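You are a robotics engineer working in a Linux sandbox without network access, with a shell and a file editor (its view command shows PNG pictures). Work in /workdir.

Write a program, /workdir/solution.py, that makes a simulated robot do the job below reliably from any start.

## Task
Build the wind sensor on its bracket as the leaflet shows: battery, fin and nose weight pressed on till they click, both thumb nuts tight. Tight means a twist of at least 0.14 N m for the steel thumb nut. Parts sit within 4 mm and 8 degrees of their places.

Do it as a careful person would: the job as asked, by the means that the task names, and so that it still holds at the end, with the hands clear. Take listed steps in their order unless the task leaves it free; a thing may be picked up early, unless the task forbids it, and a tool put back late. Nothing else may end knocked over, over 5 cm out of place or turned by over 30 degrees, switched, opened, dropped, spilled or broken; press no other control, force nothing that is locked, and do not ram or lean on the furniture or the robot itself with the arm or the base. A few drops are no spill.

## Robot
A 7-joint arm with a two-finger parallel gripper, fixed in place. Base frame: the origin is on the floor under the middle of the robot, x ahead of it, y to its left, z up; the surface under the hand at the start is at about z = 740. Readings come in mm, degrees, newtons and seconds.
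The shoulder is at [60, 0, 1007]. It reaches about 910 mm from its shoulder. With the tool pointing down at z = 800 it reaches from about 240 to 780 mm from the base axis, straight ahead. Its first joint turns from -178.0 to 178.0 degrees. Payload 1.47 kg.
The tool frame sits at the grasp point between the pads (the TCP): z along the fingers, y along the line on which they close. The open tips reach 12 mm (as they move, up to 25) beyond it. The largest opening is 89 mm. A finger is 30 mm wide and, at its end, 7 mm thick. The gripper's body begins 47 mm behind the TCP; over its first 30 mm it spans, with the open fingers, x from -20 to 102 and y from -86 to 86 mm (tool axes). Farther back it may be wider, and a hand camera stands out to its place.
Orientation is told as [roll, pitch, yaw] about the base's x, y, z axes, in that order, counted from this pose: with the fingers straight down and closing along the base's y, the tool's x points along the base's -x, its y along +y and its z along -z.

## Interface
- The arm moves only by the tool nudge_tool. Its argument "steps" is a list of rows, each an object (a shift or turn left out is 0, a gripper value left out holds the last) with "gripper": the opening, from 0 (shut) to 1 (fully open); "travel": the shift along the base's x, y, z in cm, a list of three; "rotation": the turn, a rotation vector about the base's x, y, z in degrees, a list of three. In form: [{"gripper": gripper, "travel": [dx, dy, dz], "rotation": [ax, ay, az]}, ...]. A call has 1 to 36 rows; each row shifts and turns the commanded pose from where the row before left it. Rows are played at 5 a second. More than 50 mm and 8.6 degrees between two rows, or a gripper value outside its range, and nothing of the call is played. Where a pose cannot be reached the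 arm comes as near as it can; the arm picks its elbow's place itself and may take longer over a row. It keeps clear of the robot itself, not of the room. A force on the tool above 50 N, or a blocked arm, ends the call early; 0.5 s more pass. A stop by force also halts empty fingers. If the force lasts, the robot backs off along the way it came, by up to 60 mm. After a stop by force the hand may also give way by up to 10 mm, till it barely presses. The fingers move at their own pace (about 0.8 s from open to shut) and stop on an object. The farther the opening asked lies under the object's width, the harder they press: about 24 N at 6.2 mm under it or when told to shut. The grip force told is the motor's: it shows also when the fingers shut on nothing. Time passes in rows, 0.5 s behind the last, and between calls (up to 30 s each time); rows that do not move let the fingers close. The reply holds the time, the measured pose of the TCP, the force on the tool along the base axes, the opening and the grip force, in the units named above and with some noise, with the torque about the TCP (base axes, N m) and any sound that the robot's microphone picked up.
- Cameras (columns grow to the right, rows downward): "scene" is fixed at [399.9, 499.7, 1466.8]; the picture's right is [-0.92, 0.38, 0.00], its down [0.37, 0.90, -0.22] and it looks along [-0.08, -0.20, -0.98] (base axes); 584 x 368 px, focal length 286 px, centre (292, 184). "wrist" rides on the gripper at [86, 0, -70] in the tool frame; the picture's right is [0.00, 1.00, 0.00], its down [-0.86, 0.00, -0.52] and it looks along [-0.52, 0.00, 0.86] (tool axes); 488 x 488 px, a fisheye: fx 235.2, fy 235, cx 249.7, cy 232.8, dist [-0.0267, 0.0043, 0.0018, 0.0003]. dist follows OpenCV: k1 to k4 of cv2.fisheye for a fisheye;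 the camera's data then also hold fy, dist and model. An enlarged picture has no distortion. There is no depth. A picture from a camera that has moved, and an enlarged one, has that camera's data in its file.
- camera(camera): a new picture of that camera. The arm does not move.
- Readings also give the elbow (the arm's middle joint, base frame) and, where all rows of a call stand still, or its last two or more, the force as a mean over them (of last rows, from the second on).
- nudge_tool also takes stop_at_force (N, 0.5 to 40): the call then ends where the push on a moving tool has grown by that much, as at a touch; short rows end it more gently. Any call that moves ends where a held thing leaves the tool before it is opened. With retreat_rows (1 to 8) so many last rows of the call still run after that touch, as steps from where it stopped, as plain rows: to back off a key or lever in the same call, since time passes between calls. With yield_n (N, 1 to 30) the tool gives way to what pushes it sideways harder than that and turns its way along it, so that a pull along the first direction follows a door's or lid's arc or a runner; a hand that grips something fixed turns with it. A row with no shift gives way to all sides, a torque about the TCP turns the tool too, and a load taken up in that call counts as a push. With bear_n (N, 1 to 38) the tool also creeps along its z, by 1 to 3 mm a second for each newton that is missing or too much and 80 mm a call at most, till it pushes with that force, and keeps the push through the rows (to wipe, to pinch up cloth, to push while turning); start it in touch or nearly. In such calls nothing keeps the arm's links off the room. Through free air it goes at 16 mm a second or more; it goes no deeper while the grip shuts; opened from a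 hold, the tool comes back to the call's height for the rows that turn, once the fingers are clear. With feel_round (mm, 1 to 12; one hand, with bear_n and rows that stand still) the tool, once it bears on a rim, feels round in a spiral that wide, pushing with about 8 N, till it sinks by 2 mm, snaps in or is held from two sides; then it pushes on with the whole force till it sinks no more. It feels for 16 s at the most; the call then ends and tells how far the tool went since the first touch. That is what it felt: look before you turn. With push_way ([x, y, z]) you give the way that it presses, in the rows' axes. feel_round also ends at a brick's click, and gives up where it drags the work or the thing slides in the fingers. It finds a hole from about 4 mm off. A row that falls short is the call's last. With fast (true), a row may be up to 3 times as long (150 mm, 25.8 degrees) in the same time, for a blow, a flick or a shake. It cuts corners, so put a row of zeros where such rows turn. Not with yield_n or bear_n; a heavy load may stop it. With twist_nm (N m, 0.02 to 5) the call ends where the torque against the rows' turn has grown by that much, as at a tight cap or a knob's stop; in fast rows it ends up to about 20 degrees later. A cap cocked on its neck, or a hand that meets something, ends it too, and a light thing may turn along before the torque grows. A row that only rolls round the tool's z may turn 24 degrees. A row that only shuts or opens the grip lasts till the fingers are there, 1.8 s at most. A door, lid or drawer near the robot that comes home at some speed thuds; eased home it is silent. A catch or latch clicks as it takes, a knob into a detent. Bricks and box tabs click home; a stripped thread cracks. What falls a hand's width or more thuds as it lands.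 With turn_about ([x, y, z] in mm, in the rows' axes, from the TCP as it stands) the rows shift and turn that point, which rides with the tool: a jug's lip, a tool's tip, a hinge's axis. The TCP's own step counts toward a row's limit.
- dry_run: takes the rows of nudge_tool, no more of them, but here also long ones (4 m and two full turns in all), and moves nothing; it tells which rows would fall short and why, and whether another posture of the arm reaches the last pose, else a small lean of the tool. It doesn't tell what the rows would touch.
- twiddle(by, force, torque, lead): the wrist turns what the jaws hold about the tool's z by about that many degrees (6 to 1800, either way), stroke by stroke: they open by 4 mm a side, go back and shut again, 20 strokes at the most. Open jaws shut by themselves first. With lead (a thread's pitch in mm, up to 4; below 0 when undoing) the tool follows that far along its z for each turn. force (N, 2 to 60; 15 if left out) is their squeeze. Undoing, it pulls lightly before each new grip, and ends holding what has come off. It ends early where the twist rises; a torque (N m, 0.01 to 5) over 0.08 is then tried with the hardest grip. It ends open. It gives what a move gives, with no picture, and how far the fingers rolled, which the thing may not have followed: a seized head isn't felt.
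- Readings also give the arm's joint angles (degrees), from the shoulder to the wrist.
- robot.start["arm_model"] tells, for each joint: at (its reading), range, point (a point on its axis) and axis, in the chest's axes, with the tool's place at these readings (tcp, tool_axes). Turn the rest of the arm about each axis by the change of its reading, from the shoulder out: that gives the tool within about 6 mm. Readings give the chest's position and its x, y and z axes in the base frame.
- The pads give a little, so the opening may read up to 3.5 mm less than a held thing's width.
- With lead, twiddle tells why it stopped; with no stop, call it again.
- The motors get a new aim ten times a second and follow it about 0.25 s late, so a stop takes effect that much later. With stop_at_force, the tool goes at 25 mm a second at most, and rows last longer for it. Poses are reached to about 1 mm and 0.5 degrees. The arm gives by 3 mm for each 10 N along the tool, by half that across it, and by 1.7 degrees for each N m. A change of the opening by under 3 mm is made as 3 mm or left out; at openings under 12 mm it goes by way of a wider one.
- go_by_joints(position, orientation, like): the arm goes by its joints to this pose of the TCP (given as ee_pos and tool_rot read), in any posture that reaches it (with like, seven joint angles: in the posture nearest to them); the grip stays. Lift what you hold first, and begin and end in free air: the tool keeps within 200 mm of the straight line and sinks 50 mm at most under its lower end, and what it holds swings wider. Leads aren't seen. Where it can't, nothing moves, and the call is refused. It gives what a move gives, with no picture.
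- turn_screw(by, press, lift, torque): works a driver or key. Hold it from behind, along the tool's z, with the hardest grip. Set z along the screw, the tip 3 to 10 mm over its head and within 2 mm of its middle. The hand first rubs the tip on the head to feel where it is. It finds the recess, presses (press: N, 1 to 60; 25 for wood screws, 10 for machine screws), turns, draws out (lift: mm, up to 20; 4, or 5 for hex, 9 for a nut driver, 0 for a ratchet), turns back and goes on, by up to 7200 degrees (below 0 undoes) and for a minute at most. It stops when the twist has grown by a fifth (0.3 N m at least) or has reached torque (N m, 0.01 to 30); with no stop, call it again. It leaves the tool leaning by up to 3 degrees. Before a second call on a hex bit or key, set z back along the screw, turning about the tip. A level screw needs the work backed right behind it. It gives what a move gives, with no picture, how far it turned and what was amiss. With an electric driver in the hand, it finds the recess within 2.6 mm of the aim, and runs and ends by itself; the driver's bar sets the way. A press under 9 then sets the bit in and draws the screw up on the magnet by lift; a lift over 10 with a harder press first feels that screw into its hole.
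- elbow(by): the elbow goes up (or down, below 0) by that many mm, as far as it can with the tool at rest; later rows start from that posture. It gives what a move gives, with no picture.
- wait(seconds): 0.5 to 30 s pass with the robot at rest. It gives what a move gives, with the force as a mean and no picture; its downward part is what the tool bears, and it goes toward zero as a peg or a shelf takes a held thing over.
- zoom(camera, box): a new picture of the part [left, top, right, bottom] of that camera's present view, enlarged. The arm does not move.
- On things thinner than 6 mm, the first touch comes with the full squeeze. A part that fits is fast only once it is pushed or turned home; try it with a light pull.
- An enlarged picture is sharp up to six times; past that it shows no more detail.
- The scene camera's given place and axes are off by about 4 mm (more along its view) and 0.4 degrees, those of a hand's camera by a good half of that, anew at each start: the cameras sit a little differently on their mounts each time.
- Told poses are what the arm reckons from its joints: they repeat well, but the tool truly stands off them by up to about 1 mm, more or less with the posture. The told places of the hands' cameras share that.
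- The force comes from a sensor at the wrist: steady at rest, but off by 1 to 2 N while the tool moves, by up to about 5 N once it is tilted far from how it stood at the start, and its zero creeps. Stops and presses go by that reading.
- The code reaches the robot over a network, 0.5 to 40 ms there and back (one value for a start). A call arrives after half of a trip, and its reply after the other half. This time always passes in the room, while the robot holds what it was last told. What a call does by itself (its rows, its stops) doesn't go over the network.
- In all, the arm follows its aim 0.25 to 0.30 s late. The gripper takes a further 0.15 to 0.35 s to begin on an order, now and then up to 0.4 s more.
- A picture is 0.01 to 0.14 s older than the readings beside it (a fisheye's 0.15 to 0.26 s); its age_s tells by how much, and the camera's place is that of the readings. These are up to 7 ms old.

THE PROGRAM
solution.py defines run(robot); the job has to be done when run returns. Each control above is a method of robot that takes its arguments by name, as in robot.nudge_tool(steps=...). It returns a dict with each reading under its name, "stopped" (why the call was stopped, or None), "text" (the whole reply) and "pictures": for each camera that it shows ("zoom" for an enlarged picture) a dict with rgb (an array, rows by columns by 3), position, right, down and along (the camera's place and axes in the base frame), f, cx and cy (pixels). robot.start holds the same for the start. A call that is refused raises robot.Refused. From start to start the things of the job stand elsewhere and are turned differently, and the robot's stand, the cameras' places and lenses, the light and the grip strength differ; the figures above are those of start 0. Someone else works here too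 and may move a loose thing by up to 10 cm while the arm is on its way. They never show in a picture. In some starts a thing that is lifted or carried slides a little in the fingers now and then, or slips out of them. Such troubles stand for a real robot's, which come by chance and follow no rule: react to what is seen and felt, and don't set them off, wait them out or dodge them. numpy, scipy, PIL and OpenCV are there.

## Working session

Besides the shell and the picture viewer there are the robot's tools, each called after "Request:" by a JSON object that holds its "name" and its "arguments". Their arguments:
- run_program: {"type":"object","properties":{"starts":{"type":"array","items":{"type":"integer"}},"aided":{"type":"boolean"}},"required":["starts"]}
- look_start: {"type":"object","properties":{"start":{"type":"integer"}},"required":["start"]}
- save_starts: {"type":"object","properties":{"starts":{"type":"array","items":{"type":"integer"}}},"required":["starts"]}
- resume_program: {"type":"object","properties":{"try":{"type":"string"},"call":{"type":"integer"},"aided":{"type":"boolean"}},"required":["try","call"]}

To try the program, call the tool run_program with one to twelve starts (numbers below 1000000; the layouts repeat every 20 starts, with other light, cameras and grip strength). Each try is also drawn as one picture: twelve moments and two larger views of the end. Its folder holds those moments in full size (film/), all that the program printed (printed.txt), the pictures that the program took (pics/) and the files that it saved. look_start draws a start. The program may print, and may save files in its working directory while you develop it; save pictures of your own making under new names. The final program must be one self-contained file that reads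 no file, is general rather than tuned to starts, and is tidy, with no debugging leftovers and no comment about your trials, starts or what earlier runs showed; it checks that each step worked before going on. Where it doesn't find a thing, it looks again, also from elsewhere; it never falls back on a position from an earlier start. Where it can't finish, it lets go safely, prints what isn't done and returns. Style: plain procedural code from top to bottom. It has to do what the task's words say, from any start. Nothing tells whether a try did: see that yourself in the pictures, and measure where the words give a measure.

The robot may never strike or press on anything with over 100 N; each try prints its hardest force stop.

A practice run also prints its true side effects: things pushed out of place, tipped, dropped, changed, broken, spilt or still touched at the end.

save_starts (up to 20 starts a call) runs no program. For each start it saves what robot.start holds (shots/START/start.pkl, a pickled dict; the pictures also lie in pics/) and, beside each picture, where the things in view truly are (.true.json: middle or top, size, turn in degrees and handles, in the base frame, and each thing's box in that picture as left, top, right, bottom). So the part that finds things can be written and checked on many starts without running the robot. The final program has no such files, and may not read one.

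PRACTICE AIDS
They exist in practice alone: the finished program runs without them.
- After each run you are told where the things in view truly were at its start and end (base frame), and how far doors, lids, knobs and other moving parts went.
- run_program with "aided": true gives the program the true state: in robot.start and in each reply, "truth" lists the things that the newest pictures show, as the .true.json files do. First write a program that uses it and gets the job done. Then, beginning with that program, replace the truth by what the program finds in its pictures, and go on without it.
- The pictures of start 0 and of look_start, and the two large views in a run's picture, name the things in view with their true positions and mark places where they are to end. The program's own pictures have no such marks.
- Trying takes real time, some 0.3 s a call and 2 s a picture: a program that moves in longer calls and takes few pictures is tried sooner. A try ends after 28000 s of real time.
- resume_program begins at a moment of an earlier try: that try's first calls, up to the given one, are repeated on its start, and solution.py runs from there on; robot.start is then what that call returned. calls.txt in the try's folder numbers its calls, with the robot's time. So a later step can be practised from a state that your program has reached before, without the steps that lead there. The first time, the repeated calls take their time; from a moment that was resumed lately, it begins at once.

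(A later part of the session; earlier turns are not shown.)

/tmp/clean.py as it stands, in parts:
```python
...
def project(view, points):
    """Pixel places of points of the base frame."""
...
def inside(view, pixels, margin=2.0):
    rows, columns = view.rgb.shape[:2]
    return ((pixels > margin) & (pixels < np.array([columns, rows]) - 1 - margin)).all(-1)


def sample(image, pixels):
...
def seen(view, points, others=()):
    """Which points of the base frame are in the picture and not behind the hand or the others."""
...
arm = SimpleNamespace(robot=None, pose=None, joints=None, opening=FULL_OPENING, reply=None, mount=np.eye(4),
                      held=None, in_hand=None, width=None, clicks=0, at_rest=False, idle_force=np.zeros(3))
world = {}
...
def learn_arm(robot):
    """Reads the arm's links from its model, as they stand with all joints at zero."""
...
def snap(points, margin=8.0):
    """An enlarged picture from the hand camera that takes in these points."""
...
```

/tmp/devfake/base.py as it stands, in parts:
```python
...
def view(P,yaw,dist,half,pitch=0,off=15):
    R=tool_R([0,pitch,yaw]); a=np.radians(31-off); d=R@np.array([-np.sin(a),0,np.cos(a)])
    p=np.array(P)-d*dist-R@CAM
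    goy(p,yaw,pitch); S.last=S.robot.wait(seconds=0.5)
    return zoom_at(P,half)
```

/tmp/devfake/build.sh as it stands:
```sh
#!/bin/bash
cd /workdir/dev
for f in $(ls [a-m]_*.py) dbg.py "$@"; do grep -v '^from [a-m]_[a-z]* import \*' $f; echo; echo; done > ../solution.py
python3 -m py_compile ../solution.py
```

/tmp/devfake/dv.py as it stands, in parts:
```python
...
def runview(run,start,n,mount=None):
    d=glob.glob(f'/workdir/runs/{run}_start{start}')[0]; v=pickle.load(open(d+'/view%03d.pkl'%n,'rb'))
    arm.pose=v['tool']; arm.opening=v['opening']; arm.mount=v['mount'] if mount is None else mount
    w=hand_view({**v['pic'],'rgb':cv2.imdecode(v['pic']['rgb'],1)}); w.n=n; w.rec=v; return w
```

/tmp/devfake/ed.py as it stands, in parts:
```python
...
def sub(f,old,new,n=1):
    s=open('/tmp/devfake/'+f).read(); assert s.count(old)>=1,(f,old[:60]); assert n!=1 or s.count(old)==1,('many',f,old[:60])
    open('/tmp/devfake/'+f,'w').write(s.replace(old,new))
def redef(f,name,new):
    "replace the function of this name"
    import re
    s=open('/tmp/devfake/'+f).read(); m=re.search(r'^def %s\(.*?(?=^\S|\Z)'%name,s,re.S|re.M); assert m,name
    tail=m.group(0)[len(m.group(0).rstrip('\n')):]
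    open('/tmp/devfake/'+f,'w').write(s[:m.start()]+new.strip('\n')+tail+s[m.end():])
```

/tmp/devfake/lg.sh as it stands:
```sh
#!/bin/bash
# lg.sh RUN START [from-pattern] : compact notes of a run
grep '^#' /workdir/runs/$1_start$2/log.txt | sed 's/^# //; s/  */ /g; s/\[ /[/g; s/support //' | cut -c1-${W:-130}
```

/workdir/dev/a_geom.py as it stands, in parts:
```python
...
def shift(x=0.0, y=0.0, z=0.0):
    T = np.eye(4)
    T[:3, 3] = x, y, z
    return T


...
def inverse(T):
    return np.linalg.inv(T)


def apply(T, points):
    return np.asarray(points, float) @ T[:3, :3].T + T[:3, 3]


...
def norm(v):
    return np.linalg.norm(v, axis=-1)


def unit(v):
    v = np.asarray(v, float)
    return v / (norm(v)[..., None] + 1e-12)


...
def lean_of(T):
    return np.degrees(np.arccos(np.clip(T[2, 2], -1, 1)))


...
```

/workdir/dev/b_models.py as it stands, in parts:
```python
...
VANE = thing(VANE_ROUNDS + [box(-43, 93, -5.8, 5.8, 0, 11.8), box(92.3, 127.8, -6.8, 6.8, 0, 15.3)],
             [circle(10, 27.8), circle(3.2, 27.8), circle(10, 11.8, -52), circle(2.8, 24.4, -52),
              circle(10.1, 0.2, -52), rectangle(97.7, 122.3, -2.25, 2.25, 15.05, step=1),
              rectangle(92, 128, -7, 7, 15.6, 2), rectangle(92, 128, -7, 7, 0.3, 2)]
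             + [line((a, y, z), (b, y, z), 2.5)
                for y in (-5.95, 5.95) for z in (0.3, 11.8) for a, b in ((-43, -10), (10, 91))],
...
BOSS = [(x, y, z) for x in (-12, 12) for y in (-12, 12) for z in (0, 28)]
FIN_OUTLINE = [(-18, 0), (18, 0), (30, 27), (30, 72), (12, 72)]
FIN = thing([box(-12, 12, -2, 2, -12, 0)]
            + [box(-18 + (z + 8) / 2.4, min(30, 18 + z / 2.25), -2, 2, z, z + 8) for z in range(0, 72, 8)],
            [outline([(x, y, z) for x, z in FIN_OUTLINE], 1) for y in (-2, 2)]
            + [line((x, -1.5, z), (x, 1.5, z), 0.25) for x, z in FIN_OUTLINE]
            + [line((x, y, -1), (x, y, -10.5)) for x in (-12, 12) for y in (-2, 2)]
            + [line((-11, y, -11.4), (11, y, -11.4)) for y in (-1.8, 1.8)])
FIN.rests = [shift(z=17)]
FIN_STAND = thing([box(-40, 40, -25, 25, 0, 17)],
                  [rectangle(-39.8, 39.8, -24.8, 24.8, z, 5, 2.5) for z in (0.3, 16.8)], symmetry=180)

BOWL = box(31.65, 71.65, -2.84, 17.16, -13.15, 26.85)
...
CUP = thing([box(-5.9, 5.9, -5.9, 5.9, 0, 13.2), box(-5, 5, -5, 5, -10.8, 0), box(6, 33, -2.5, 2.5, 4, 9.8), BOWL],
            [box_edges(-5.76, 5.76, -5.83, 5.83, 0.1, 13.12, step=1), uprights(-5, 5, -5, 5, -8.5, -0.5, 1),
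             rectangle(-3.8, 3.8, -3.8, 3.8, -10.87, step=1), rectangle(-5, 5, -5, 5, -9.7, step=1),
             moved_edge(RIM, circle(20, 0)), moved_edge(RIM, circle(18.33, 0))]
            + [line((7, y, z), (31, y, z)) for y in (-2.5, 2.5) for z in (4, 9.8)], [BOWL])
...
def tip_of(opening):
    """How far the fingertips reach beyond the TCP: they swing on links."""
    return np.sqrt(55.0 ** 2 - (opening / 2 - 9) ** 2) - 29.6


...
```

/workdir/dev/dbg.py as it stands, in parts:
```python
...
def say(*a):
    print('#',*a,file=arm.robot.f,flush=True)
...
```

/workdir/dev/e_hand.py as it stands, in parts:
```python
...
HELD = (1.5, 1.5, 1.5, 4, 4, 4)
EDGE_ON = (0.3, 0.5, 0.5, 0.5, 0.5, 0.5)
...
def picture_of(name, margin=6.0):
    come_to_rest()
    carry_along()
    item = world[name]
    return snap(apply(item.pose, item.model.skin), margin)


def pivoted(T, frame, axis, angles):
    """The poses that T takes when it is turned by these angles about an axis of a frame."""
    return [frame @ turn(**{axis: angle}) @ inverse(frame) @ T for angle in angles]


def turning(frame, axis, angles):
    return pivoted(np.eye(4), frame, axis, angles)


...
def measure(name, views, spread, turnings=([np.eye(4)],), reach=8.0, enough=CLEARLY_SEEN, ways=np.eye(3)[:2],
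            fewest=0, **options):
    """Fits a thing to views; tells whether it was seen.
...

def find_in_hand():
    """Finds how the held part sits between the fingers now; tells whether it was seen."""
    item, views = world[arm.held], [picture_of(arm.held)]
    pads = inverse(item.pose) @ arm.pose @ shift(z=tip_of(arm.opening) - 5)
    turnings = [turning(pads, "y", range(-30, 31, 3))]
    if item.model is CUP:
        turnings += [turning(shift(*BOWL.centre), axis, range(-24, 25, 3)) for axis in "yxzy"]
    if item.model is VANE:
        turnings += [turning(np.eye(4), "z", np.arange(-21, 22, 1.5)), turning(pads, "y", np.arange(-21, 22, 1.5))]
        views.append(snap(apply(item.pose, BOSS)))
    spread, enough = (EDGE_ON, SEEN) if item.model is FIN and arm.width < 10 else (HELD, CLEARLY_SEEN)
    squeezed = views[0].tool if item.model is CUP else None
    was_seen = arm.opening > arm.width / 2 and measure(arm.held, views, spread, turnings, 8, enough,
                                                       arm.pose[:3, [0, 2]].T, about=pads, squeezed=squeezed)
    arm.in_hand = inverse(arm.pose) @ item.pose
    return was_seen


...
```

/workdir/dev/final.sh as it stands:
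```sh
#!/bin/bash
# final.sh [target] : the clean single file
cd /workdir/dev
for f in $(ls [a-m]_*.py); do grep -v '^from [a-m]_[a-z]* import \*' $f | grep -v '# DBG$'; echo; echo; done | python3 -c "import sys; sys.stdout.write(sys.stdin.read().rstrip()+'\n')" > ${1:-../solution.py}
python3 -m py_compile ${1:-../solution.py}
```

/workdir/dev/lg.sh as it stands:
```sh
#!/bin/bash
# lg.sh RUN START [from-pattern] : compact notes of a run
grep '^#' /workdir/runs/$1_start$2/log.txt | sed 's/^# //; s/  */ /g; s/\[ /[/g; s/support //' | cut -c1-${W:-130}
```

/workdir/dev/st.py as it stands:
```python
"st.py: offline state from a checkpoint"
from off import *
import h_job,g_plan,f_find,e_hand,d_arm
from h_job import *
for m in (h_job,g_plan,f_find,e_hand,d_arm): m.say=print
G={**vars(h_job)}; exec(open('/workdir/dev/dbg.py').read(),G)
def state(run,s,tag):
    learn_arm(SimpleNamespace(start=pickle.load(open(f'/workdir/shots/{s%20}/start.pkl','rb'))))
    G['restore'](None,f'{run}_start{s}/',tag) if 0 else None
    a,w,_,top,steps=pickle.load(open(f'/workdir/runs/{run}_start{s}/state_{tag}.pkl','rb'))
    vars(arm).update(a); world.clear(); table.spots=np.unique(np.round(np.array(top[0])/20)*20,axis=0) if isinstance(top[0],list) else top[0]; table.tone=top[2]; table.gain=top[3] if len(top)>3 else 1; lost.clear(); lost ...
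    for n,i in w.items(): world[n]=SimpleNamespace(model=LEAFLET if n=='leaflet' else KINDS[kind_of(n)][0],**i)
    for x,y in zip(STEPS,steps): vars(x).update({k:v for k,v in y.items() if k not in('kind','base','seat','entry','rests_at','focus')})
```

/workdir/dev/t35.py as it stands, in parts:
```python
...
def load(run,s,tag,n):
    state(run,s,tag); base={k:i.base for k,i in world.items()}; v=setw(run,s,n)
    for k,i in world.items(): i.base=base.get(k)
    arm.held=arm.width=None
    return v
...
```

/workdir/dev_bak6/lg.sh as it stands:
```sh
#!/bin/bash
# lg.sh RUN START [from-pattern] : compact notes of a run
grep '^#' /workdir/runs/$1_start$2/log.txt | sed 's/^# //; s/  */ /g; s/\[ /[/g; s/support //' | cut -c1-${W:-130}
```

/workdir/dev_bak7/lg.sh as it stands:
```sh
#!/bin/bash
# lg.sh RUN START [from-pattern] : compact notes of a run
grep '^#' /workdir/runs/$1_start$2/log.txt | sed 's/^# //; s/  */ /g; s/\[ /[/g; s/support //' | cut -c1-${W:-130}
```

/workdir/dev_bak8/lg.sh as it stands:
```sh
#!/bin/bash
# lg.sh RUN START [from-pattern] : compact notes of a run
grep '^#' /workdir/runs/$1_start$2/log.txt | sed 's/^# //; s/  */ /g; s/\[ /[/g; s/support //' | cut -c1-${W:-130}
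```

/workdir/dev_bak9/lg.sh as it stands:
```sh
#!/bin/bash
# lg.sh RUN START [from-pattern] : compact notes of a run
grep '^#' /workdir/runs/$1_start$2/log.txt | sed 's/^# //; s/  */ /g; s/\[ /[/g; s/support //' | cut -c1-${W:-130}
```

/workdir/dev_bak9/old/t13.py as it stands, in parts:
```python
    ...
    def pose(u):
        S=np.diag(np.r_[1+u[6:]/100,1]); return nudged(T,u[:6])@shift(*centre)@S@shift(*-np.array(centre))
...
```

```bash
cd /workdir/dev; cat > p1.py <<'E'
from ed import *
redef('e_hand.py','find_in_hand','''def after_slide(T, view):
    """The pose of a fin that was at T in the fingers, and may have slid down or tipped a good way since.

    Seen edge-on, it shows that by little else than the angles at which its red strip begins and ends.
    """
    held, eye = inverse(view.tool) @ T, (inverse(view.tool) @ view.pose)[:3, 3]
    angles, plane = np.radians(np.arange(5, 85, 0.1)), apply(held, [6, 0, 30])[1]
    pixels = np.stack([project(view, apply(view.tool, np.c_[eye[0] - 105 * np.sin(angles), 0 * angles + plane + y,
                                                            eye[2] + 105 * np.cos(angles)]))
                       for y in np.linspace(-1.5, 1.5, 7)])
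    rgb, shown = cv2.GaussianBlur(sample(view.rgb, pixels), (0, 0), 1) + 8, inside(view, pixels).all(0)
    red = np.log(rgb[..., 0] / rgb[..., 1]).max(0)
    red /= max(0.5, np.percentile(red * shown, 97))
    rise = (np.roll(red, -5) - np.roll(red, 5)) * ndimage.binary_erosion(shown, iterations=5)
    merit = np.cumsum((red - 0.45).clip(0) * shown) / 10 - rise / (abs(rise) + 0.15)
    slides, tilts = np.arange(-2, 28, 0.5)[:, None], np.arange(-30, 30.1, 0.5)
    tipped = pivoted(held, shift(z=tip_of(arm.opening) - 5), "y", tilts)
    down = unit(view.tool[2, :3] * [-1, 0, -1])
    rays = np.array([apply(each, FIN_CORNERS) for each in tipped]) + slides[..., None, None] * down - eye
    sights = np.arctan2(-rays[..., 0], rays[..., 2])
    score = (np.interp(sights.max(-1), angles, merit) - np.interp(sights.min(-1), angles, merit)
             - 0.15 * (np.log1p((slides / 2) ** 2) + np.log1p((tilts / (1 + abs(slides) / 4)) ** 2)))
    i, j = np.unravel_index(score.argmax(), score.shape)
    found = view.tool @ shift(*slides[i] * down) @ tipped[j]
    say('slide', slides[i], tilts[j])  # DBG
    return found if norm(apply(found, FIN_CORNERS) - apply(T, FIN_CORNERS)).max() > 5 else T


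def find_in_hand():
    """Finds how the held part sits between the fingers now; tells whether it was seen."""
    item = world[arm.held]
    edge_on = item.model is FIN and arm.width < 10
    views = [picture_of(arm.held, 14 if edge_on else 6)]
    pads = inverse(item.pose) @ arm.pose @ shift(z=tip_of(arm.opening) - 5)
    turnings = [turning(pads, "y", range(-30, 31, 3))]
    if item.model is CUP:
        turnings += [turning(shift(*BOWL.centre), axis, range(-24, 25, 3)) for axis in "yxzy"]
    if item.model is VANE:
        turnings += [turning(np.eye(4), "z", np.arange(-21, 22, 1.5)), turning(pads, "y", np.arange(-21, 22, 1.5))]
        views.append(snap(apply(item.pose, BOSS)))
    was_seen = arm.opening > arm.width / 2
    if was_seen and edge_on:
        item.pose = after_slide(item.pose, views[0])
        measure(arm.held, views, EDGE_ON, [], about=pads)
    elif was_seen:
        was_seen = measure(arm.held, views, HELD, turnings, ways=arm.pose[:3, [0, 2]].T, about=pads,
                           squeezed=views[0].tool if item.model is CUP else None)
    arm.in_hand = inverse(arm.pose) @ item.pose
    return was_seen
''')
sub('b_models.py','FIN.rests = [shift(z=17)]\n','FIN.rests = [shift(z=17)]\nFIN_CORNERS = [(x, 0, z) for x, z in FIN_OUTLINE + [(-12, -12), (12, -12)]]\n')
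E
python3 p1.py; sed -n 1,25p a_geom.py; cat > t52.py <<'E'
from st import *
e_hand.say=lambda *a: None
rows=pickle.load(open('fins.pkl','rb'))
learn_arm(SimpleNamespace(start=pickle.load(open('/workdir/shots/0/start.pkl','rb'))))
cnt=collections.Counter(); S=collections.defaultdict(list); t0=time.time()
for r in rows:
    v=dv.runview(*r[:3]); T=v.rec['tool']@v.rec['in_hand']; t=[t for t in v.rec['truth'] if t['name']=='tail fin'][0]
    err=lambda T: ((np.array(t['centre'])-apply(T,[6,0,30]))@T[:3,:3])[[0,2]]
    F=after_slide(T,v)
    if F is not T: print(*r[:3],err(T),err(F),'tilt',r[5],'%.0f'%lean_of(F))
    cnt[r[:2]]+=1
    if norm(r[3])<1.6 and cnt[r[:2]] in (1,3):
        pads=v.tool@shift(z=tip_of(4)-5)
        for s,th in ((7,0),(12,0),(20,0),(8,4),(8,-4),(0,10),(0,-10),(0,20)):
            B=shift(z=s)@pivoted(T,pads,'y',[th])[0]; F=after_slide(B,v)
            e=lambda X: (apply(X,[0,0,-12])-apply(T,[0,0,-12]))@T[:3,:3]
            S[s,th].append((norm(e(B)),norm(e(F)),abs(e(F)[0]),abs(e(F)[2])))
for k,x in S.items(): x=np.array(x); print(k,len(x),'before',x[:,0].mean().round(1),'after: median',np.median(x[:,1:],0),'p90',np.percentile(x[:,1:],90,axis=0),'worse',(x[:,1]>x[:,0]+.5).sum())
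print(time.time()-t0)
E
python3 t52.py
```

```text
"""Builds the wind sensor on its bracket, step by step as the leaflet shows.

Lengths are in mm and angles in degrees. A pose is a 4 x 4 matrix in the base frame.
Things are found by fitting edge models to the hand camera's pictures; every part is
measured again in the hand before it is fitted, and checked once it is in place.
"""
import collections
import contextlib
import functools
import itertools
from types import SimpleNamespace

import cv2
import numpy as np
from scipy import ndimage
from scipy.spatial import ConvexHull
from scipy.spatial.distance import cdist
from scipy.spatial.transform import Rotation

TABLE = 740.0
UP = np.array([0.0, 0.0, 1.0])


# ---------------------------------------------------------------- poses

045 140 326 [ -0.37 -12.86] [0.18 0.46] tilt 0 2
045 140 327 [  0.29 -12.29] [0.29 0.71] tilt 0 0
051 197 24 [0.71 0.46] [-0.41  1.33] tilt 67 65
053 212 129 [ -0.86 -19.11] [-0.88 -3.75] tilt 0 2
053 212 130 [ -0.95 -18.42] [-1.34 -7.2 ] tilt 3 6
053 212 135 [  6.47 -22.09] [ 5.91 -8.49] tilt 8 6
053 212 136 [  6.18 -21.8 ] [ 5.55 -7.23] tilt 8 5
053 212 137 [  2.06 -19.99] [0.94 1.48] tilt 3 3
053 212 142 [  2.08 -26.01] [0.6  0.38] tilt 4 5
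053 212 143 [  2.   -26.61] [ 0.53 -0.23] tilt 4 5
053 216 208 [ 7.83 -5.87] [11.3  -8.06] tilt 1 26
053 216 209 [ 8.07 -4.98] [12.13 -6.85] tilt 3 28
(7, 0) 74 before 7.0 after: median [1.76 0.33 1.65] p90 [7.   0.66 7.  ] worse 0
(12, 0) 74 before 12.0 after: median [2.32 0.43 2.18] p90 [6.84 0.91 6.73] worse 0
(20, 0) 74 before 20.0 after: median [2.51 0.4  2.48] p90 [15.35  1.17 15.18] worse 0
(8, 4) 74 before 8.2 after: median [1.53 1.16 0.98] p90 [7.97 3.08 7.19] worse 0
(8, -4) 74 before 9.3 after: median [2.69 1.17 2.36] p90 [9.08 2.83 8.68] worse 0
(0, 10) 74 before 8.0 after: median [1.19 0.58 1.  ] p90 [3.42 2.02 2.35] worse 0
(0, -10) 74 before 8.0 after: median [1.35 0.95 0.88] p90 [2.89 1.88 2.33] worse 0
(0, 20) 74 before 15.9 after: median [1.06 0.37 1.  ] p90 [1.88 1.33 1.58] worse 0
7.08915901184082
```

```bash
cd /workdir/dev; ./build.sh; ./final.sh /tmp/clean.py; python3 unused.py /tmp/clean.py; awk 'length>120' /tmp/clean.py | wc -l; OMP_NUM_THREADS=1 python3 fake.py '[3]' | cut -c1-300; df -h /workdir | tail -1
```

```text
unused top ['run']
twice ['FIN', 'BOWL', 'CUP']
0
3 85s aside nut 2 9 4 [260 480 741] 0|aside nose 6 4 [180 559 741] 0|battery 5 1 0|bearing 1 2 0 0|bearing 2 4 2 0|<bearing 2 e249 z230>|hub 0 0 0|cup 3 2 0 120|swing hub 120 hub 0|cup 2 2 0 -30|swing hub -30 cup 3 3|cup 1 2 1 150|swing hub 150 cup 2 3|vane 2 2 0|nut 1 1 0 0|nut 2 2 2 0|<nut 2 e235 
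/dev/vda        252G   23G   59G  28% /
```

Request:
{"name": "run_program", "arguments": {"starts": [218,219,220,221,222,223,224,225,232,236,237,240], "aided": true}}

```text
start 218: the program ran to its end; ended at 1093 s after 562 calls; force stops 0; side effects: none; picture: runs/054_start218/film.png
truly, at the start (base frame, mm): bearing middle [501.0, -208.0, 751.0], turned -155.0 degrees; rotor hub middle [686.0, -8.0, 754.0], turned 165.0 degrees; wind cup middle [408.0, -171.0, 748.0], turned 44.0 degrees; wind cup middle [430.0, 233.0, 750.0], turned 76.0 degrees; wind cup middle [492.0, -107.0, 748.0], turned 127.0 degrees; vane arm middle [598.0, -394.0, 754.0], turned -7.0 degrees; tail fin middle [678.0, -558.0, 787.0], turned -96.0 degrees; nose weight middle [526.0, -338.0, 751.0], turned 18.0 degrees; sensor battery middle [527.0, -522.0, 756.0], turned 136.0 degrees; steel thumb nut middle [462.0, -385.0, 748.0], turned 107.0 degrees; steel thumb nut middle [385.0, -90.0, 748.0], turned -115.0 degrees
truly, at the end (base frame, mm): bearing middle [570.0, -350.0, 831.0], turned 119.0 degrees; rotor hub middle [571.0, -110.0, 822.0], turned 30.0 degrees; wind cup middle [601.0, -152.0, 826.0], turned -60.0 degrees; wind cup middle [592.0, -62.0, 826.0], turned 60.0 degrees; wind cup middle [519.0, -115.0, 827.0], turned -180.0 degrees; vane arm middle [570.0, -382.0, 856.0], turned -90.0 degrees; tail fin middle [569.0, -465.0, 888.0], turned -91.0 degrees; nose weight middle [570.0, -297.0, 865.0], turned 109.0 degrees; sensor battery middle [570.0, -230.0, 798.0], turned 91.0 degrees; steel thumb nut middle [570.0, -350.0, 879.0], turned 136.0 degrees; steel thumb nut middle [570.0, -110.0, 845.0], turned -55.0 degrees
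The wind sensor is built.

start 219: the program ran to its end; ended at 1191 s after 644 calls; force stops 0; side effects: none; picture: runs/054_start219/film.png
truly, at the start (base frame, mm): bearing middle [495.0, -339.0, 751.0], turned 86.0 degrees; bearing middle [350.0, -371.0, 751.0], turned -48.0 degrees; rotor hub middle [411.0, -56.0, 754.0], turned -108.0 degrees; wind cup middle [543.0, -92.0, 748.0], turned -53.0 degrees; wind cup middle [664.0, -254.0, 748.0], turned -109.0 degrees; wind cup middle [375.0, 29.0, 748.0], turned 103.0 degrees; vane arm middle [361.0, -612.0, 754.0], turned 90.0 degrees; tail fin middle [475.0, -544.0, 787.0], turned -121.0 degrees; sensor battery middle [323.0, -478.0, 756.0], turned -88.0 degrees; steel thumb nut middle [328.0, 75.0, 748.0], turned -133.0 degrees; steel thumb nut middle [393.0, -287.0, 748.0], turned -5.0 degrees; fin stand middle [478.0, -539.0, 748.0], turned -121.0 degrees
truly, at the end (base frame, mm): bearing middle [520.0, -400.0, 831.0], turned 176.0 degrees; rotor hub middle [520.0, -160.0, 822.0], turned 28.0 degrees; wind cup middle [543.0, -113.0, 827.0], turned 59.0 degrees; wind cup middle [468.0, -164.0, 826.0], turned 178.0 degrees; wind cup middle [550.0, -203.0, 826.0], turned -62.0 degrees; vane arm middle [520.0, -432.0, 856.0], turned -90.0 degrees; tail fin middle [519.0, -515.0, 888.0], turned -92.0 degrees; nose weight middle [521.0, -347.0, 865.0], turned -76.0 degrees; sensor battery middle [520.0, -280.0, 798.0], turned -90.0 degrees; steel thumb nut middle [520.0, -400.0, 879.0], turned -163.0 degrees; steel thumb nut middle [520.0, -160.0, 845.0], turned 92.0 degrees; fin stand middle [478.0, -539.0, 748.0], turned -121.0 degrees
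fit_part: the cup 2 doesn't go in
The wind sensor is built.

start 220: the program ran to its end; ended at 1030 s after 544 calls; force stops 0; side effects: none; picture: runs/054_start220/film.png
truly, at the start (base frame, mm): bearing middle [510.0, 454.0, 751.0], turned 117.0 degrees; bearing middle [226.0, 513.0, 751.0], turned 125.0 degrees; rotor hub middle [455.0, 277.0, 754.0], turned -60.0 degrees; wind cup middle [151.0, 577.0, 748.0], turned 162.0 degrees; wind cup middle [407.0, 495.0, 748.0], turned 66.0 degrees; wind cup middle [621.0, 453.0, 748.0], turned -95.0 degrees; vane arm middle [658.0, 277.0, 754.0], turned -69.0 degrees; tail fin middle [776.0, 158.0, 787.0], turned -53.0 degrees; nose weight middle [857.0, 192.0, 751.0], turned 146.0 degrees; sensor battery middle [540.0, 229.0, 756.0], turned 139.0 degrees; steel thumb nut middle [287.0, 284.0, 748.0], turned -112.0 degrees; steel thumb nut middle [340.0, 366.0, 748.0], turned 37.0 degrees
truly, at the end (base frame, mm): bearing middle [615.0, 262.0, 831.0], turned 131.0 degrees; rotor hub middle [446.0, 432.0, 822.0], turned -165.0 degrees; wind cup middle [497.0, 424.0, 826.0], turned -15.0 degrees; wind cup middle [427.0, 481.0, 826.0], turned 105.0 degrees; wind cup middle [413.0, 391.0, 827.0], turned -134.0 degrees; vane arm middle [638.0, 238.0, 856.0], turned -45.0 degrees; tail fin middle [696.0, 179.0, 888.0], turned -46.0 degrees; nose weight middle [578.0, 299.0, 865.0], turned -135.0 degrees; sensor battery middle [530.0, 346.0, 798.0], turned 135.0 degrees; steel thumb nut middle [445.0, 431.0, 845.0], turned -97.0 degrees; steel thumb nut middle [615.0, 262.0, 879.0], turned -127.0 degrees; fin stand middle [772.0, 163.0, 748.0], turned -54.0 degrees
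The wind sensor is built.

start 221: the program ran to its end; ended at 1153 s after 616 calls; force stops 0; side effects: none; picture: runs/054_start221/film.png
truly, at the start (base frame, mm): bearing middle [292.0, 398.0, 751.0], turned 106.0 degrees; bearing middle [290.0, 253.0, 751.0], turned -74.0 degrees; rotor hub middle [330.0, 70.0, 754.0], turned -73.0 degrees; wind cup middle [593.0, 557.0, 748.0], turned -51.0 degrees; wind cup middle [537.0, 310.0, 748.0], turned -47.0 degrees; wind cup middle [467.0, 486.0, 752.0], turned 170.0 degrees; vane arm middle [661.0, -220.0, 754.0], turned -88.0 degrees; tail fin middle [412.0, -237.0, 787.0], turned -124.0 degrees; nose weight middle [443.0, 39.0, 751.0], turned -14.0 degrees; sensor battery middle [525.0, -27.0, 756.0], turned -177.0 degrees; steel thumb nut middle [293.0, 299.0, 748.0], turned 88.0 degrees; steel thumb nut middle [469.0, -42.0, 748.0], turned 120.0 degrees; cup stand middle [421.0, 490.0, 752.0], turned -75.0 degrees
truly, at the end (base frame, mm): bearing middle [470.0, 0.0, 831.0], turned -165.0 degrees; rotor hub middle [470.0, 240.0, 822.0], turned 149.0 degrees; wind cup middle [418.0, 235.0, 827.0], turned 180.0 degrees; wind cup middle [492.0, 288.0, 826.0], turned 59.0 degrees; wind cup middle [500.0, 198.0, 826.0], turned -61.0 degrees; vane arm middle [470.0, -33.0, 856.0], turned -90.0 degrees; tail fin middle [470.0, -116.0, 888.0], turned -91.0 degrees; nose weight middle [471.0, 52.0, 865.0], turned -102.0 degrees; sensor battery middle [470.0, 120.0, 798.0], turned -90.0 degrees; steel thumb nut middle [470.0, 0.0, 879.0], turned 88.0 degrees; steel thumb nut middle [470.0, 240.0, 845.0], turned -119.0 degrees; leaflet middle [731.0, 198.0, 873.0], turned -77.0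 degrees; fin stand middle [415.0, -231.0, 748.0], turned -124.0 degrees
fit_part: stopped on the way (the held thing left the tool; the commanded pose is now the measured one)
The wind sensor is built.

start 222: the program ran to its end; ended at 990 s after 529 calls; force stops 0; side effects: none; picture: runs/054_start222/film.png
truly, at the start (base frame, mm): bearing middle [467.0, 511.0, 751.0], turned -71.0 degrees; bearing middle [361.0, 336.0, 751.0], turned -144.0 degrees; rotor hub middle [638.0, 372.0, 754.0], turned -62.0 degrees; wind cup middle [428.0, 441.0, 748.0], turned 11.0 degrees; wind cup middle [416.0, 644.0, 748.0], turned -64.0 degrees; wind cup middle [481.0, 253.0, 748.0], turned -131.0 degrees; vane arm middle [551.0, -28.0, 754.0], turned 85.0 degrees; tail fin middle [483.0, -83.0, 787.0], turned -71.0 degrees; nose weight middle [610.0, -52.0, 751.0], turned 68.0 degrees; sensor battery middle [633.0, 52.0, 756.0], turned -43.0 degrees; steel thumb nut middle [558.0, 398.0, 748.0], turned -62.0 degrees; steel thumb nut middle [502.0, 157.0, 748.0], turned -71.0 degrees; fin stand middle [481.0, -78.0, 748.0], turned -71.0 degrees
truly, at the end (base frame, mm): bearing middle [570.0, 101.0, 831.0], turned -101.0 degrees; rotor hub middle [570.0, 340.0, 822.0], turned -91.0 degrees; wind cup middle [592.0, 387.0, 826.0], turned 59.0 degrees; wind cup middle [600.0, 297.0, 826.0], turned -61.0 degrees; wind cup middle [518.0, 335.0, 827.0], turned 179.0 degrees; vane arm middle [570.0, 68.0, 856.0], turned -90.0 degrees; tail fin middle [569.0, -15.0, 888.0], turned -91.0 degrees; nose weight middle [570.0, 153.0, 865.0], turned -139.0 degrees; sensor battery middle [570.0, 220.0, 798.0], turned 90.0 degrees; steel thumb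 nut middle [570.0, 100.0, 879.0], turned -152.0 degrees; steel thumb nut middle [570.0, 340.0, 845.0], turned -71.0 degrees; fin stand middle [481.0, -78.0, 748.0], turned -71.0 degrees; leaflet middle [850.0, 193.0, 873.0], turned -83.0 degrees
The wind sensor is built.

start 223: the program ran to its end; ended at 1106 s after 587 calls; force stops 0; side effects: none; picture: runs/054_start223/film.png
truly, at the start (base frame, mm): bearing middle [370.0, 345.0, 751.0], turned 10.0 degrees; bearing middle [580.0, 448.0, 751.0], turned 111.0 degrees; rotor hub middle [517.0, 244.0, 754.0], turned -16.0 degrees; wind cup middle [457.0, 306.0, 748.0], turned -150.0 degrees; wind cup middle [512.0, 521.0, 748.0], turned 127.0 degrees; wind cup middle [279.0, 668.0, 748.0], turned 43.0 degrees; vane arm middle [685.0, 34.0, 754.0], turned 94.0 degrees; tail fin middle [823.0, 76.0, 787.0], turned -50.0 degrees; nose weight middle [527.0, 378.0, 751.0], turned -81.0 degrees; sensor battery middle [305.0, 375.0, 756.0], turned 106.0 degrees; steel thumb nut middle [635.0, 167.0, 748.0], turned -47.0 degrees; steel thumb nut middle [717.0, 279.0, 748.0], turned 99.0 degrees
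truly, at the end (base frame, mm): bearing middle [722.0, 226.0, 831.0], turned 66.0 degrees; rotor hub middle [551.0, 396.0, 822.0], turned -165.0 degrees; wind cup middle [518.0, 356.0, 827.0], turned -135.0 degrees; wind cup middle [533.0, 445.0, 826.0], turned 105.0 degrees; wind cup middle [602.0, 388.0, 827.0], turned -15.0 degrees; vane arm middle [744.0, 203.0, 856.0], turned -45.0 degrees; tail fin middle [802.0, 144.0, 888.0], turned -46.0 degrees; nose weight middle [684.0, 263.0, 865.0], turned 59.0 degrees; sensor battery middle [636.0, 311.0, 798.0], turned 135.0 degrees; steel thumb nut middle [552.0, 396.0, 845.0], turned -2.0 degrees; steel thumb nut middle [721.0, 226.0, 879.0], turned 119.0 degrees
fit_part: the cup 2 doesn't lie as it seemed to
The wind sensor is built.

start 224: the program ran to its end; ended at 1157 s after 586 calls; force stops 0; side effects: none; picture: runs/054_start224/film.png
truly, at the start (base frame, mm): bearing middle [356.0, -281.0, 751.0], turned 160.0 degrees; bearing middle [438.0, -290.0, 751.0], turned 32.0 degrees; rotor hub middle [646.0, -64.0, 754.0], turned 63.0 degrees; wind cup middle [386.0, 354.0, 748.0], turned 63.0 degrees; wind cup middle [494.0, 17.0, 748.0], turned 41.0 degrees; wind cup middle [363.0, -112.0, 748.0], turned 146.0 degrees; vane arm middle [441.0, -513.0, 754.0], turned -111.0 degrees; tail fin middle [610.0, -458.0, 787.0], turned -77.0 degrees; nose weight middle [544.0, -546.0, 751.0], turned 20.0 degrees; sensor battery middle [604.0, -189.0, 756.0], turned -137.0 degrees; steel thumb nut middle [591.0, -243.0, 748.0], turned 163.0 degrees; steel thumb nut middle [342.0, 154.0, 748.0], turned -76.0 degrees
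truly, at the end (base frame, mm): bearing middle [520.0, -300.0, 831.0], turned -120.0 degrees; rotor hub middle [520.0, -60.0, 822.0], turned -92.0 degrees; wind cup middle [543.0, -13.0, 827.0], turned 59.0 degrees; wind cup middle [550.0, -103.0, 826.0], turned -62.0 degrees; wind cup middle [468.0, -64.0, 827.0], turned 178.0 degrees; vane arm middle [520.0, -332.0, 856.0], turned -91.0 degrees; tail fin middle [518.0, -415.0, 888.0], turned -91.0 degrees; nose weight middle [521.0, -247.0, 865.0], turned 17.0 degrees; sensor battery middle [520.0, -180.0, 798.0], turned -90.0 degrees; steel thumb nut middle [520.0, -60.0, 845.0], turned 103.0 degrees; steel thumb nut middle [520.0, -300.0, 879.0], turned -137.0 degrees; fin stand middle [609.0, -453.0, 748.0], turned -77.0 degrees
fit_part: stopped on the way (the held thing left the tool; the commanded pose is now the measured one)
fit_part: stopped on the way (stopped in row 3: the held thing left the tool; the commanded pose is now the measured one)
The wind sensor is built.

start 225: the program ran to its end; ended at 1041 s after 544 calls; force stops 0; side effects: none; picture: runs/054_start225/film.png
truly, at the start (base frame, mm): bearing middle [508.0, 503.0, 751.0], turned 29.0 degrees; bearing middle [578.0, 555.0, 751.0], turned -51.0 degrees; rotor hub middle [224.0, 526.0, 754.0], turned 145.0 degrees; wind cup middle [402.0, 307.0, 748.0], turned 174.0 degrees; wind cup middle [455.0, 656.0, 748.0], turned 111.0 degrees; wind cup middle [451.0, 378.0, 748.0], turned 144.0 degrees; vane arm middle [651.0, 241.0, 754.0], turned 59.0 degrees; tail fin middle [911.0, 210.0, 787.0], turned -42.0 degrees; nose weight middle [559.0, 96.0, 751.0], turned 62.0 degrees; sensor battery middle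 [655.0, 72.0, 756.0], turned -148.0 degrees; steel thumb nut middle [532.0, 167.0, 748.0], turned 5.0 degrees; steel thumb nut middle [578.0, 276.0, 748.0], turned 48.0 degrees; cup stand middle [359.0, 571.0, 752.0], turned -45.0 degrees
truly, at the end (base frame, mm): bearing middle [686.0, 262.0, 831.0], turned -65.0 degrees; rotor hub middle [516.0, 432.0, 822.0], turned -166.0 degrees; wind cup middle [483.0, 392.0, 827.0], turned -135.0 degrees; wind cup middle [568.0, 423.0, 827.0], turned -16.0 degrees; wind cup middle [498.0, 481.0, 826.0], turned 104.0 degrees; vane arm middle [708.0, 238.0, 856.0], turned -47.0 degrees; tail fin middle [765.0, 177.0, 888.0], turned -48.0 degrees; nose weight middle [650.0, 300.0, 865.0], turned 77.0 degrees; sensor battery middle [601.0, 347.0, 798.0], turned -45.0 degrees; steel thumb nut middle [516.0, 431.0, 845.0], turned 50.0 degrees; steel thumb nut middle [686.0, 262.0, 879.0], turned 3.0 degrees
The wind sensor is built.

start 232: the program ran to its end; ended at 1064 s after 578 calls; force stops 0; side effects: none; picture: runs/054_start232/film.png
truly, at the start (base frame, mm): bearing middle [537.0, 18.0, 751.0], turned -19.0 degrees; bearing middle [769.0, -137.0, 751.0], turned -159.0 degrees; rotor hub middle [687.0, -187.0, 754.0], turned 28.0 degrees; wind cup middle [688.0, 216.0, 748.0], turned -155.0 degrees; wind cup middle [578.0, 189.0, 748.0], turned -47.0 degrees; wind cup middle [659.0, -57.0, 748.0], turned -15.0 degrees; vane arm middle [700.0, -446.0, 754.0], turned 18.0 degrees; tail fin middle [567.0, -596.0, 787.0], turned -53.0 degrees; nose weight middle [506.0, -345.0, 751.0], turned -26.0 degrees; sensor battery middle [721.0, -264.0, 756.0], turned 51.0 degrees; steel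 thumb nut middle [554.0, -260.0, 748.0], turned 141.0 degrees; steel thumb nut middle [581.0, -135.0, 748.0], turned -153.0 degrees; cup stand middle [668.0, 55.0, 752.0], turned -101.0 degrees
truly, at the end (base frame, mm): bearing middle [620.0, -350.0, 831.0], turned 161.0 degrees; rotor hub middle [620.0, -109.0, 822.0], turned -90.0 degrees; wind cup middle [650.0, -152.0, 827.0], turned -60.0 degrees; wind cup middle [568.0, -115.0, 827.0], turned -179.0 degrees; wind cup middle [641.0, -62.0, 826.0], turned 60.0 degrees; vane arm middle [620.0, -382.0, 856.0], turned -91.0 degrees; tail fin middle [618.0, -465.0, 888.0], turned -92.0 degrees; nose weight middle [621.0, -297.0, 865.0], turned -24.0 degrees; sensor battery middle [620.0, -230.0, 798.0], turned 90.0 degrees; steel thumb nut middle [620.0, -110.0, 845.0], turned 81.0 degrees; steel thumb nut middle [620.0, -350.0, 879.0], turned -53.0 degrees
fit_part: the bearing 2 is no longer where it was
The wind sensor is built.

start 236: the program ran to its end; ended at 1042 s after 557 calls; force stops 0; side effects: none; picture: runs/054_start236/film.png
truly, at the start (base frame, mm): bearing middle [157.0, 352.0, 751.0], turned 57.0 degrees; bearing middle [41.0, 474.0, 751.0], turned -90.0 degrees; rotor hub middle [462.0, 182.0, 754.0], turned -161.0 degrees; wind cup middle [330.0, 492.0, 748.0], turned 85.0 degrees; wind cup middle [207.0, 455.0, 748.0], turned -103.0 degrees; wind cup middle [415.0, 595.0, 748.0], turned 16.0 degrees; vane arm middle [595.0, 25.0, 754.0], turned -43.0 degrees; tail fin middle [616.0, 179.0, 787.0], turned -71.0 degrees; nose weight middle [574.0, 370.0, 751.0], turned -104.0 degrees; sensor battery middle [449.0, 447.0, 756.0], turned 51.0 degrees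; steel thumb nut middle [404.0, 321.0, 748.0], turned -85.0 degrees; steel thumb nut middle [266.0, 401.0, 748.0], turned -142.0 degrees; cup stand middle [218.0, 571.0, 752.0], turned -45.0 degrees
truly, at the end (base frame, mm): bearing middle [545.0, 262.0, 831.0], turned 41.0 degrees; rotor hub middle [375.0, 432.0, 822.0], turned -166.0 degrees; wind cup middle [342.0, 392.0, 827.0], turned -136.0 degrees; wind cup middle [357.0, 481.0, 826.0], turned 104.0 degrees; wind cup middle [426.0, 423.0, 827.0], turned -16.0 degrees; vane arm middle [568.0, 239.0, 856.0], turned -45.0 degrees; tail fin middle [627.0, 181.0, 888.0], turned -46.0 degrees; nose weight middle [507.0, 299.0, 865.0], turned -117.0 degrees; sensor battery middle [460.0, 346.0, 798.0], turned 134.0 degrees; steel thumb nut middle [544.0, 262.0, 879.0], turned -131.0 degrees; steel thumb nut middle [375.0, 431.0, 845.0], turned 114.0 degrees; fin stand middle [615.0, 184.0, 748.0], turned -71.0 degrees
The wind sensor is built.

start 237: the program ran to its end; ended at 1166 s after 638 calls; force stops 0; side effects: none; picture: runs/054_start237/film.png
truly, at the start (base frame, mm): bearing middle [488.0, 41.0, 751.0], turned -106.0 degrees; bearing middle [612.0, 94.0, 751.0], turned 23.0 degrees; rotor hub middle [573.0, 454.0, 754.0], turned 166.0 degrees; wind cup middle [370.0, 282.0, 748.0], turned -38.0 degrees; wind cup middle [306.0, 544.0, 748.0], turned -145.0 degrees; wind cup middle [486.0, 232.0, 748.0], turned -79.0 degrees; vane arm middle [721.0, -29.0, 754.0], turned -19.0 degrees; tail fin middle [928.0, -55.0, 787.0], turned -44.0 degrees; sensor battery middle [710.0, 264.0, 756.0], turned -73.0 degrees; steel thumb nut middle [715.0, 161.0, 748.0],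 turned -69.0 degrees; steel thumb nut middle [606.0, 352.0, 748.0], turned -65.0 degrees
truly, at the end (base frame, mm): bearing middle [722.0, 85.0, 831.0], turned -92.0 degrees; rotor hub middle [551.0, 255.0, 822.0], turned 74.0 degrees; wind cup middle [533.0, 304.0, 826.0], turned 104.0 degrees; wind cup middle [603.0, 246.0, 826.0], turned -16.0 degrees; wind cup middle [518.0, 214.0, 827.0], turned -135.0 degrees; vane arm middle [745.0, 61.0, 856.0], turned -45.0 degrees; tail fin middle [804.0, 3.0, 888.0], turned -44.0 degrees; nose weight middle [685.0, 121.0, 865.0], turned -111.0 degrees; sensor battery middle [636.0, 170.0, 798.0], turned 135.0 degrees; steel thumb nut middle [721.0, 85.0, 879.0], turned -20.0 degrees; steel thumb nut middle [552.0, 255.0, 845.0], turned -50.0 degrees
fit_part: the cup 1 sits too awkwardly in the hand
The wind sensor is built.

start 240: the program ran to its end; ended at 7080 s after 4035 calls; force stops 0; side effects: wind nut on the floor; picture: runs/054_start240/film.png
truly, at the start (base frame, mm): bearing middle [510.0, 454.0, 751.0], turned 117.0 degrees; bearing middle [226.0, 513.0, 751.0], turned 125.0 degrees; rotor hub middle [455.0, 277.0, 754.0], turned -60.0 degrees; wind cup middle [151.0, 577.0, 748.0], turned 162.0 degrees; wind cup middle [407.0, 495.0, 748.0], turned 66.0 degrees; wind cup middle [621.0, 453.0, 748.0], turned -95.0 degrees; vane arm middle [658.0, 277.0, 754.0], turned -69.0 degrees; tail fin middle [776.0, 158.0, 787.0], turned -53.0 degrees; nose weight middle [857.0, 192.0, 751.0], turned 146.0 degrees; sensor battery middle [540.0, 229.0, 756.0], turned 139.0 degrees; steel thumb nut middle [287.0, 284.0, 748.0], turned -112.0 degrees; steel thumb nut middle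 [340.0, 366.0, 748.0], turned 37.0 degrees
truly, at the end (base frame, mm): bearing middle [615.0, 262.0, 831.0], turned -94.0 degrees; rotor hub middle [446.0, 431.0, 822.0], turned 73.0 degrees; wind cup middle [497.0, 421.0, 826.0], turned -17.0 degrees; wind cup middle [428.0, 480.0, 827.0], turned 104.0 degrees; wind cup middle [412.0, 392.0, 827.0], turned -136.0 degrees; vane arm middle [639.0, 238.0, 855.0], turned -45.0 degrees; tail fin middle [776.0, 158.0, 787.0], turned -53.0 degrees; nose weight middle [857.0, 192.0, 751.0], turned 146.0 degrees; sensor battery middle [530.0, 346.0, 798.0], turned 135.0 degrees; steel thumb nut middle [340.0, 366.0, 748.0], turned 37.0 degrees
fit_part: stopped on the way (the held thing left the tool; the commanded pose is now the measured one)
fit_part: stopped on the way (the held thing left the tool; the commanded pose is now the measured one)
fit_part: stopped on the way (stopped in row 5: the held thing left the tool; the commanded pose is now the measured one)
fit_part: not to be seen: nut 2
fit_part: not to be seen: nut 2
fit_part: not to be seen: nut 2
fit_part: not to be seen: nut 2
fit_part: not to be seen: nut 2
fit_part: not to be seen: nut 2
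fit_part: not to be seen: nut 2
fit_part: not to be seen: nut 2
fit_part: not to be seen: nut 2
fit_part: there is no way to take the nut 2
fit_part: not to be seen: nut 2
Given up: not to be seen: nut 2. Not done: nut, nut, nose, fin.
```

```bash
cd /workdir/dev; W=170 ./lg.sh 054 240 | awk '/checkpoint 8/{f=1} f' | head -24; for s in 218 219 224 232 237 240; do grep -o "real [0-9]*" /workdir/runs/054_start$s/log.txt | tail -1; done; grep -n "TROUBLE" /workdir/runs/054_start240/log.txt | head -20
```

```text
checkpoint 8 553
plan nut 2 0.44730874074425475 0.0 0 [0. 0. 0.]
measure nut 2 161 [0.15 -1.76 0.44 0. 0. -0. ] 1.00 136
measure nut 2 162 [-0.02 0.22 0.1 0.96 0.12 0. ] 1.00 123
TROUBLE stopped on the way (stopped in row 5: the held thing left the tool; the commanded pose is now the measured one)
measure nut 1 164 [0.05 0.07 -0.19 0. 0. -0. ] 0.98 272
identify nut 168 [310.98 293.65 752. ] 0.00 0.00 0.00 0.00 0.00 0.00 0.00 0.00 0.00 0.00 0.00 0.00 0.00 0.00 0.00 0.03 0.03 0.03
identify nut 171 [341.97 260.71 752. ] 0.00 0.00 0.00 0.00 0.00 0.00 0.00 0.00 0.00 0.00 0.00 0.00 0.00 0.00 0.00 0.03 0.03 0.03
identify nut 177 [584.73 270.82 752. ] 0.83 0.75 0.72 0.37 0.41 0.41 0.43 0.80 0.93 0.61 0.53 0.55 0.39 0.40 0.93 0.49 0.66 0.23
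identify nut 181 [380.52 412.26 752. ] 0.01 0.00 0.00 0.00 0.00 0.00 0.00 0.00 0.00 0.00 0.00 0.00 0.00 0.00 0.02 0.03 0.05 0.03
identify nut 184 [475.44 327.01 752. ] 0.15 0.13 0.11 0.11 0.10 0.11 0.17 0.15 0.15 0.08 0.12 0.15 0.17 0.12 0.90 0.15 0.23 0.21
identify nut 188 [431.08 441.37 752. ] 0.00 0.40 1.00 0.00 1.00 1.00 0.00 0.00 1.00 1.00 1.00 0.89 1.00 0.00 1.00 0.25 0.39 0.48
identify nut 192 [528.49 433.96 752. ] 0.02 0.02 0.03 0.02 0.02 0.01 0.02 0.01 0.03 0.01 0.01 0.01 0.02 0.03 0.16 0.08 0.10 0.09
identify nut 197 [607.15 295.11 752. ] 0.02 0.08 0.09 0.09 0.01 0.06 0.04 0.05 0.07 0.03 0.02 0.00 0.00 0.04 0.62 0.22 0.13 0.38
identify nut 201 [473.48 385.81 752. ] 0.45 0.50 0.28 0.46 0.00 0.65 0.31 0.50 0.26 0.23 0.29 0.19 0.31 0.25 0.76 0.35 0.16 0.34
identify nut 206 [618.97 247.76 752. ] 0.00 0.00 0.00 0.00 0.00 0.00 0.00 0.00 0.00 0.00 0.00 0.00 0.00 0.00 0.00 0.17 0.32 0.21
identify nut 211 [553.02 176.46 752. ] 0.00 0.00 0.00 0.00 0.00 0.00 0.00 0.00 0.00 0.00 0.00 0.00 0.00 0.00 0.00 0.03 0.03 0.03
identify nut 214 [562.66 147.54 752. ] 0.00 0.00 0.00 0.00 0.00 0.00 0.00 0.00 0.00 0.00 0.00 0.00 0.00 0.00 0.00 0.03 0.03 0.03
measure bracket 222 [0. 0. 0. 0. 0. 0.] 0.00 0
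measure bracket 224 [0. 0. 0. 0. 0. 0.] 0.00 0
review nut 2 223 [-0.68 -0.38 -2.1 -0.65 6.5 -0.05] 0.5233982
identify nut 228 [289.46 307.18 752. ] 0.00 0.00 0.00 0.00 0.00 0.00 0.00 0.00 0.00 0.00 0.00 0.00 0.00 0.00 0.00 0.03 0.03 0.03
identify nut 231 [324.33 280.06 752. ] 0.00 0.00 0.00 0.00 0.00 0.00 0.00 0.00 0.00 0.00 0.00 0.00 0.00 0.00 0.00 0.03 0.03 0.03
identify nut 237 [587.7 269.19 752. ] 0.60 0.50 0.82 0.60 0.58 0.52 0.53 0.55 0.41 0.41 0.54 0.51 0.34 0.58 0.82 0.34 0.44 0.29
real 2109
real 2233
real 2119
real 1996
real 2172
real 8740
196:# TROUBLE stopped on the way (the held thing left the tool; the commanded pose is now the measured one)
272:# TROUBLE stopped on the way (the held thing left the tool; the commanded pose is now the measured one)
717:# TROUBLE stopped on the way (stopped in row 5: the held thing left the tool; the commanded pose is now the measured one)
1141:# TROUBLE not to be seen: nut 2
1527:# TROUBLE not to be seen: nut 2
1878:# TROUBLE not to be seen: nut 2
2247:# TROUBLE not to be seen: nut 2
2662:# TROUBLE not to be seen: nut 2
3051:# TROUBLE not to be seen: nut 2
3458:# TROUBLE not to be seen: nut 2
3792:# TROUBLE not to be seen: nut 2
4178:# TROUBLE not to be seen: nut 2
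4252:# TROUBLE there is no way to take the nut 2
4431:# TROUBLE not to be seen: nut 2
```

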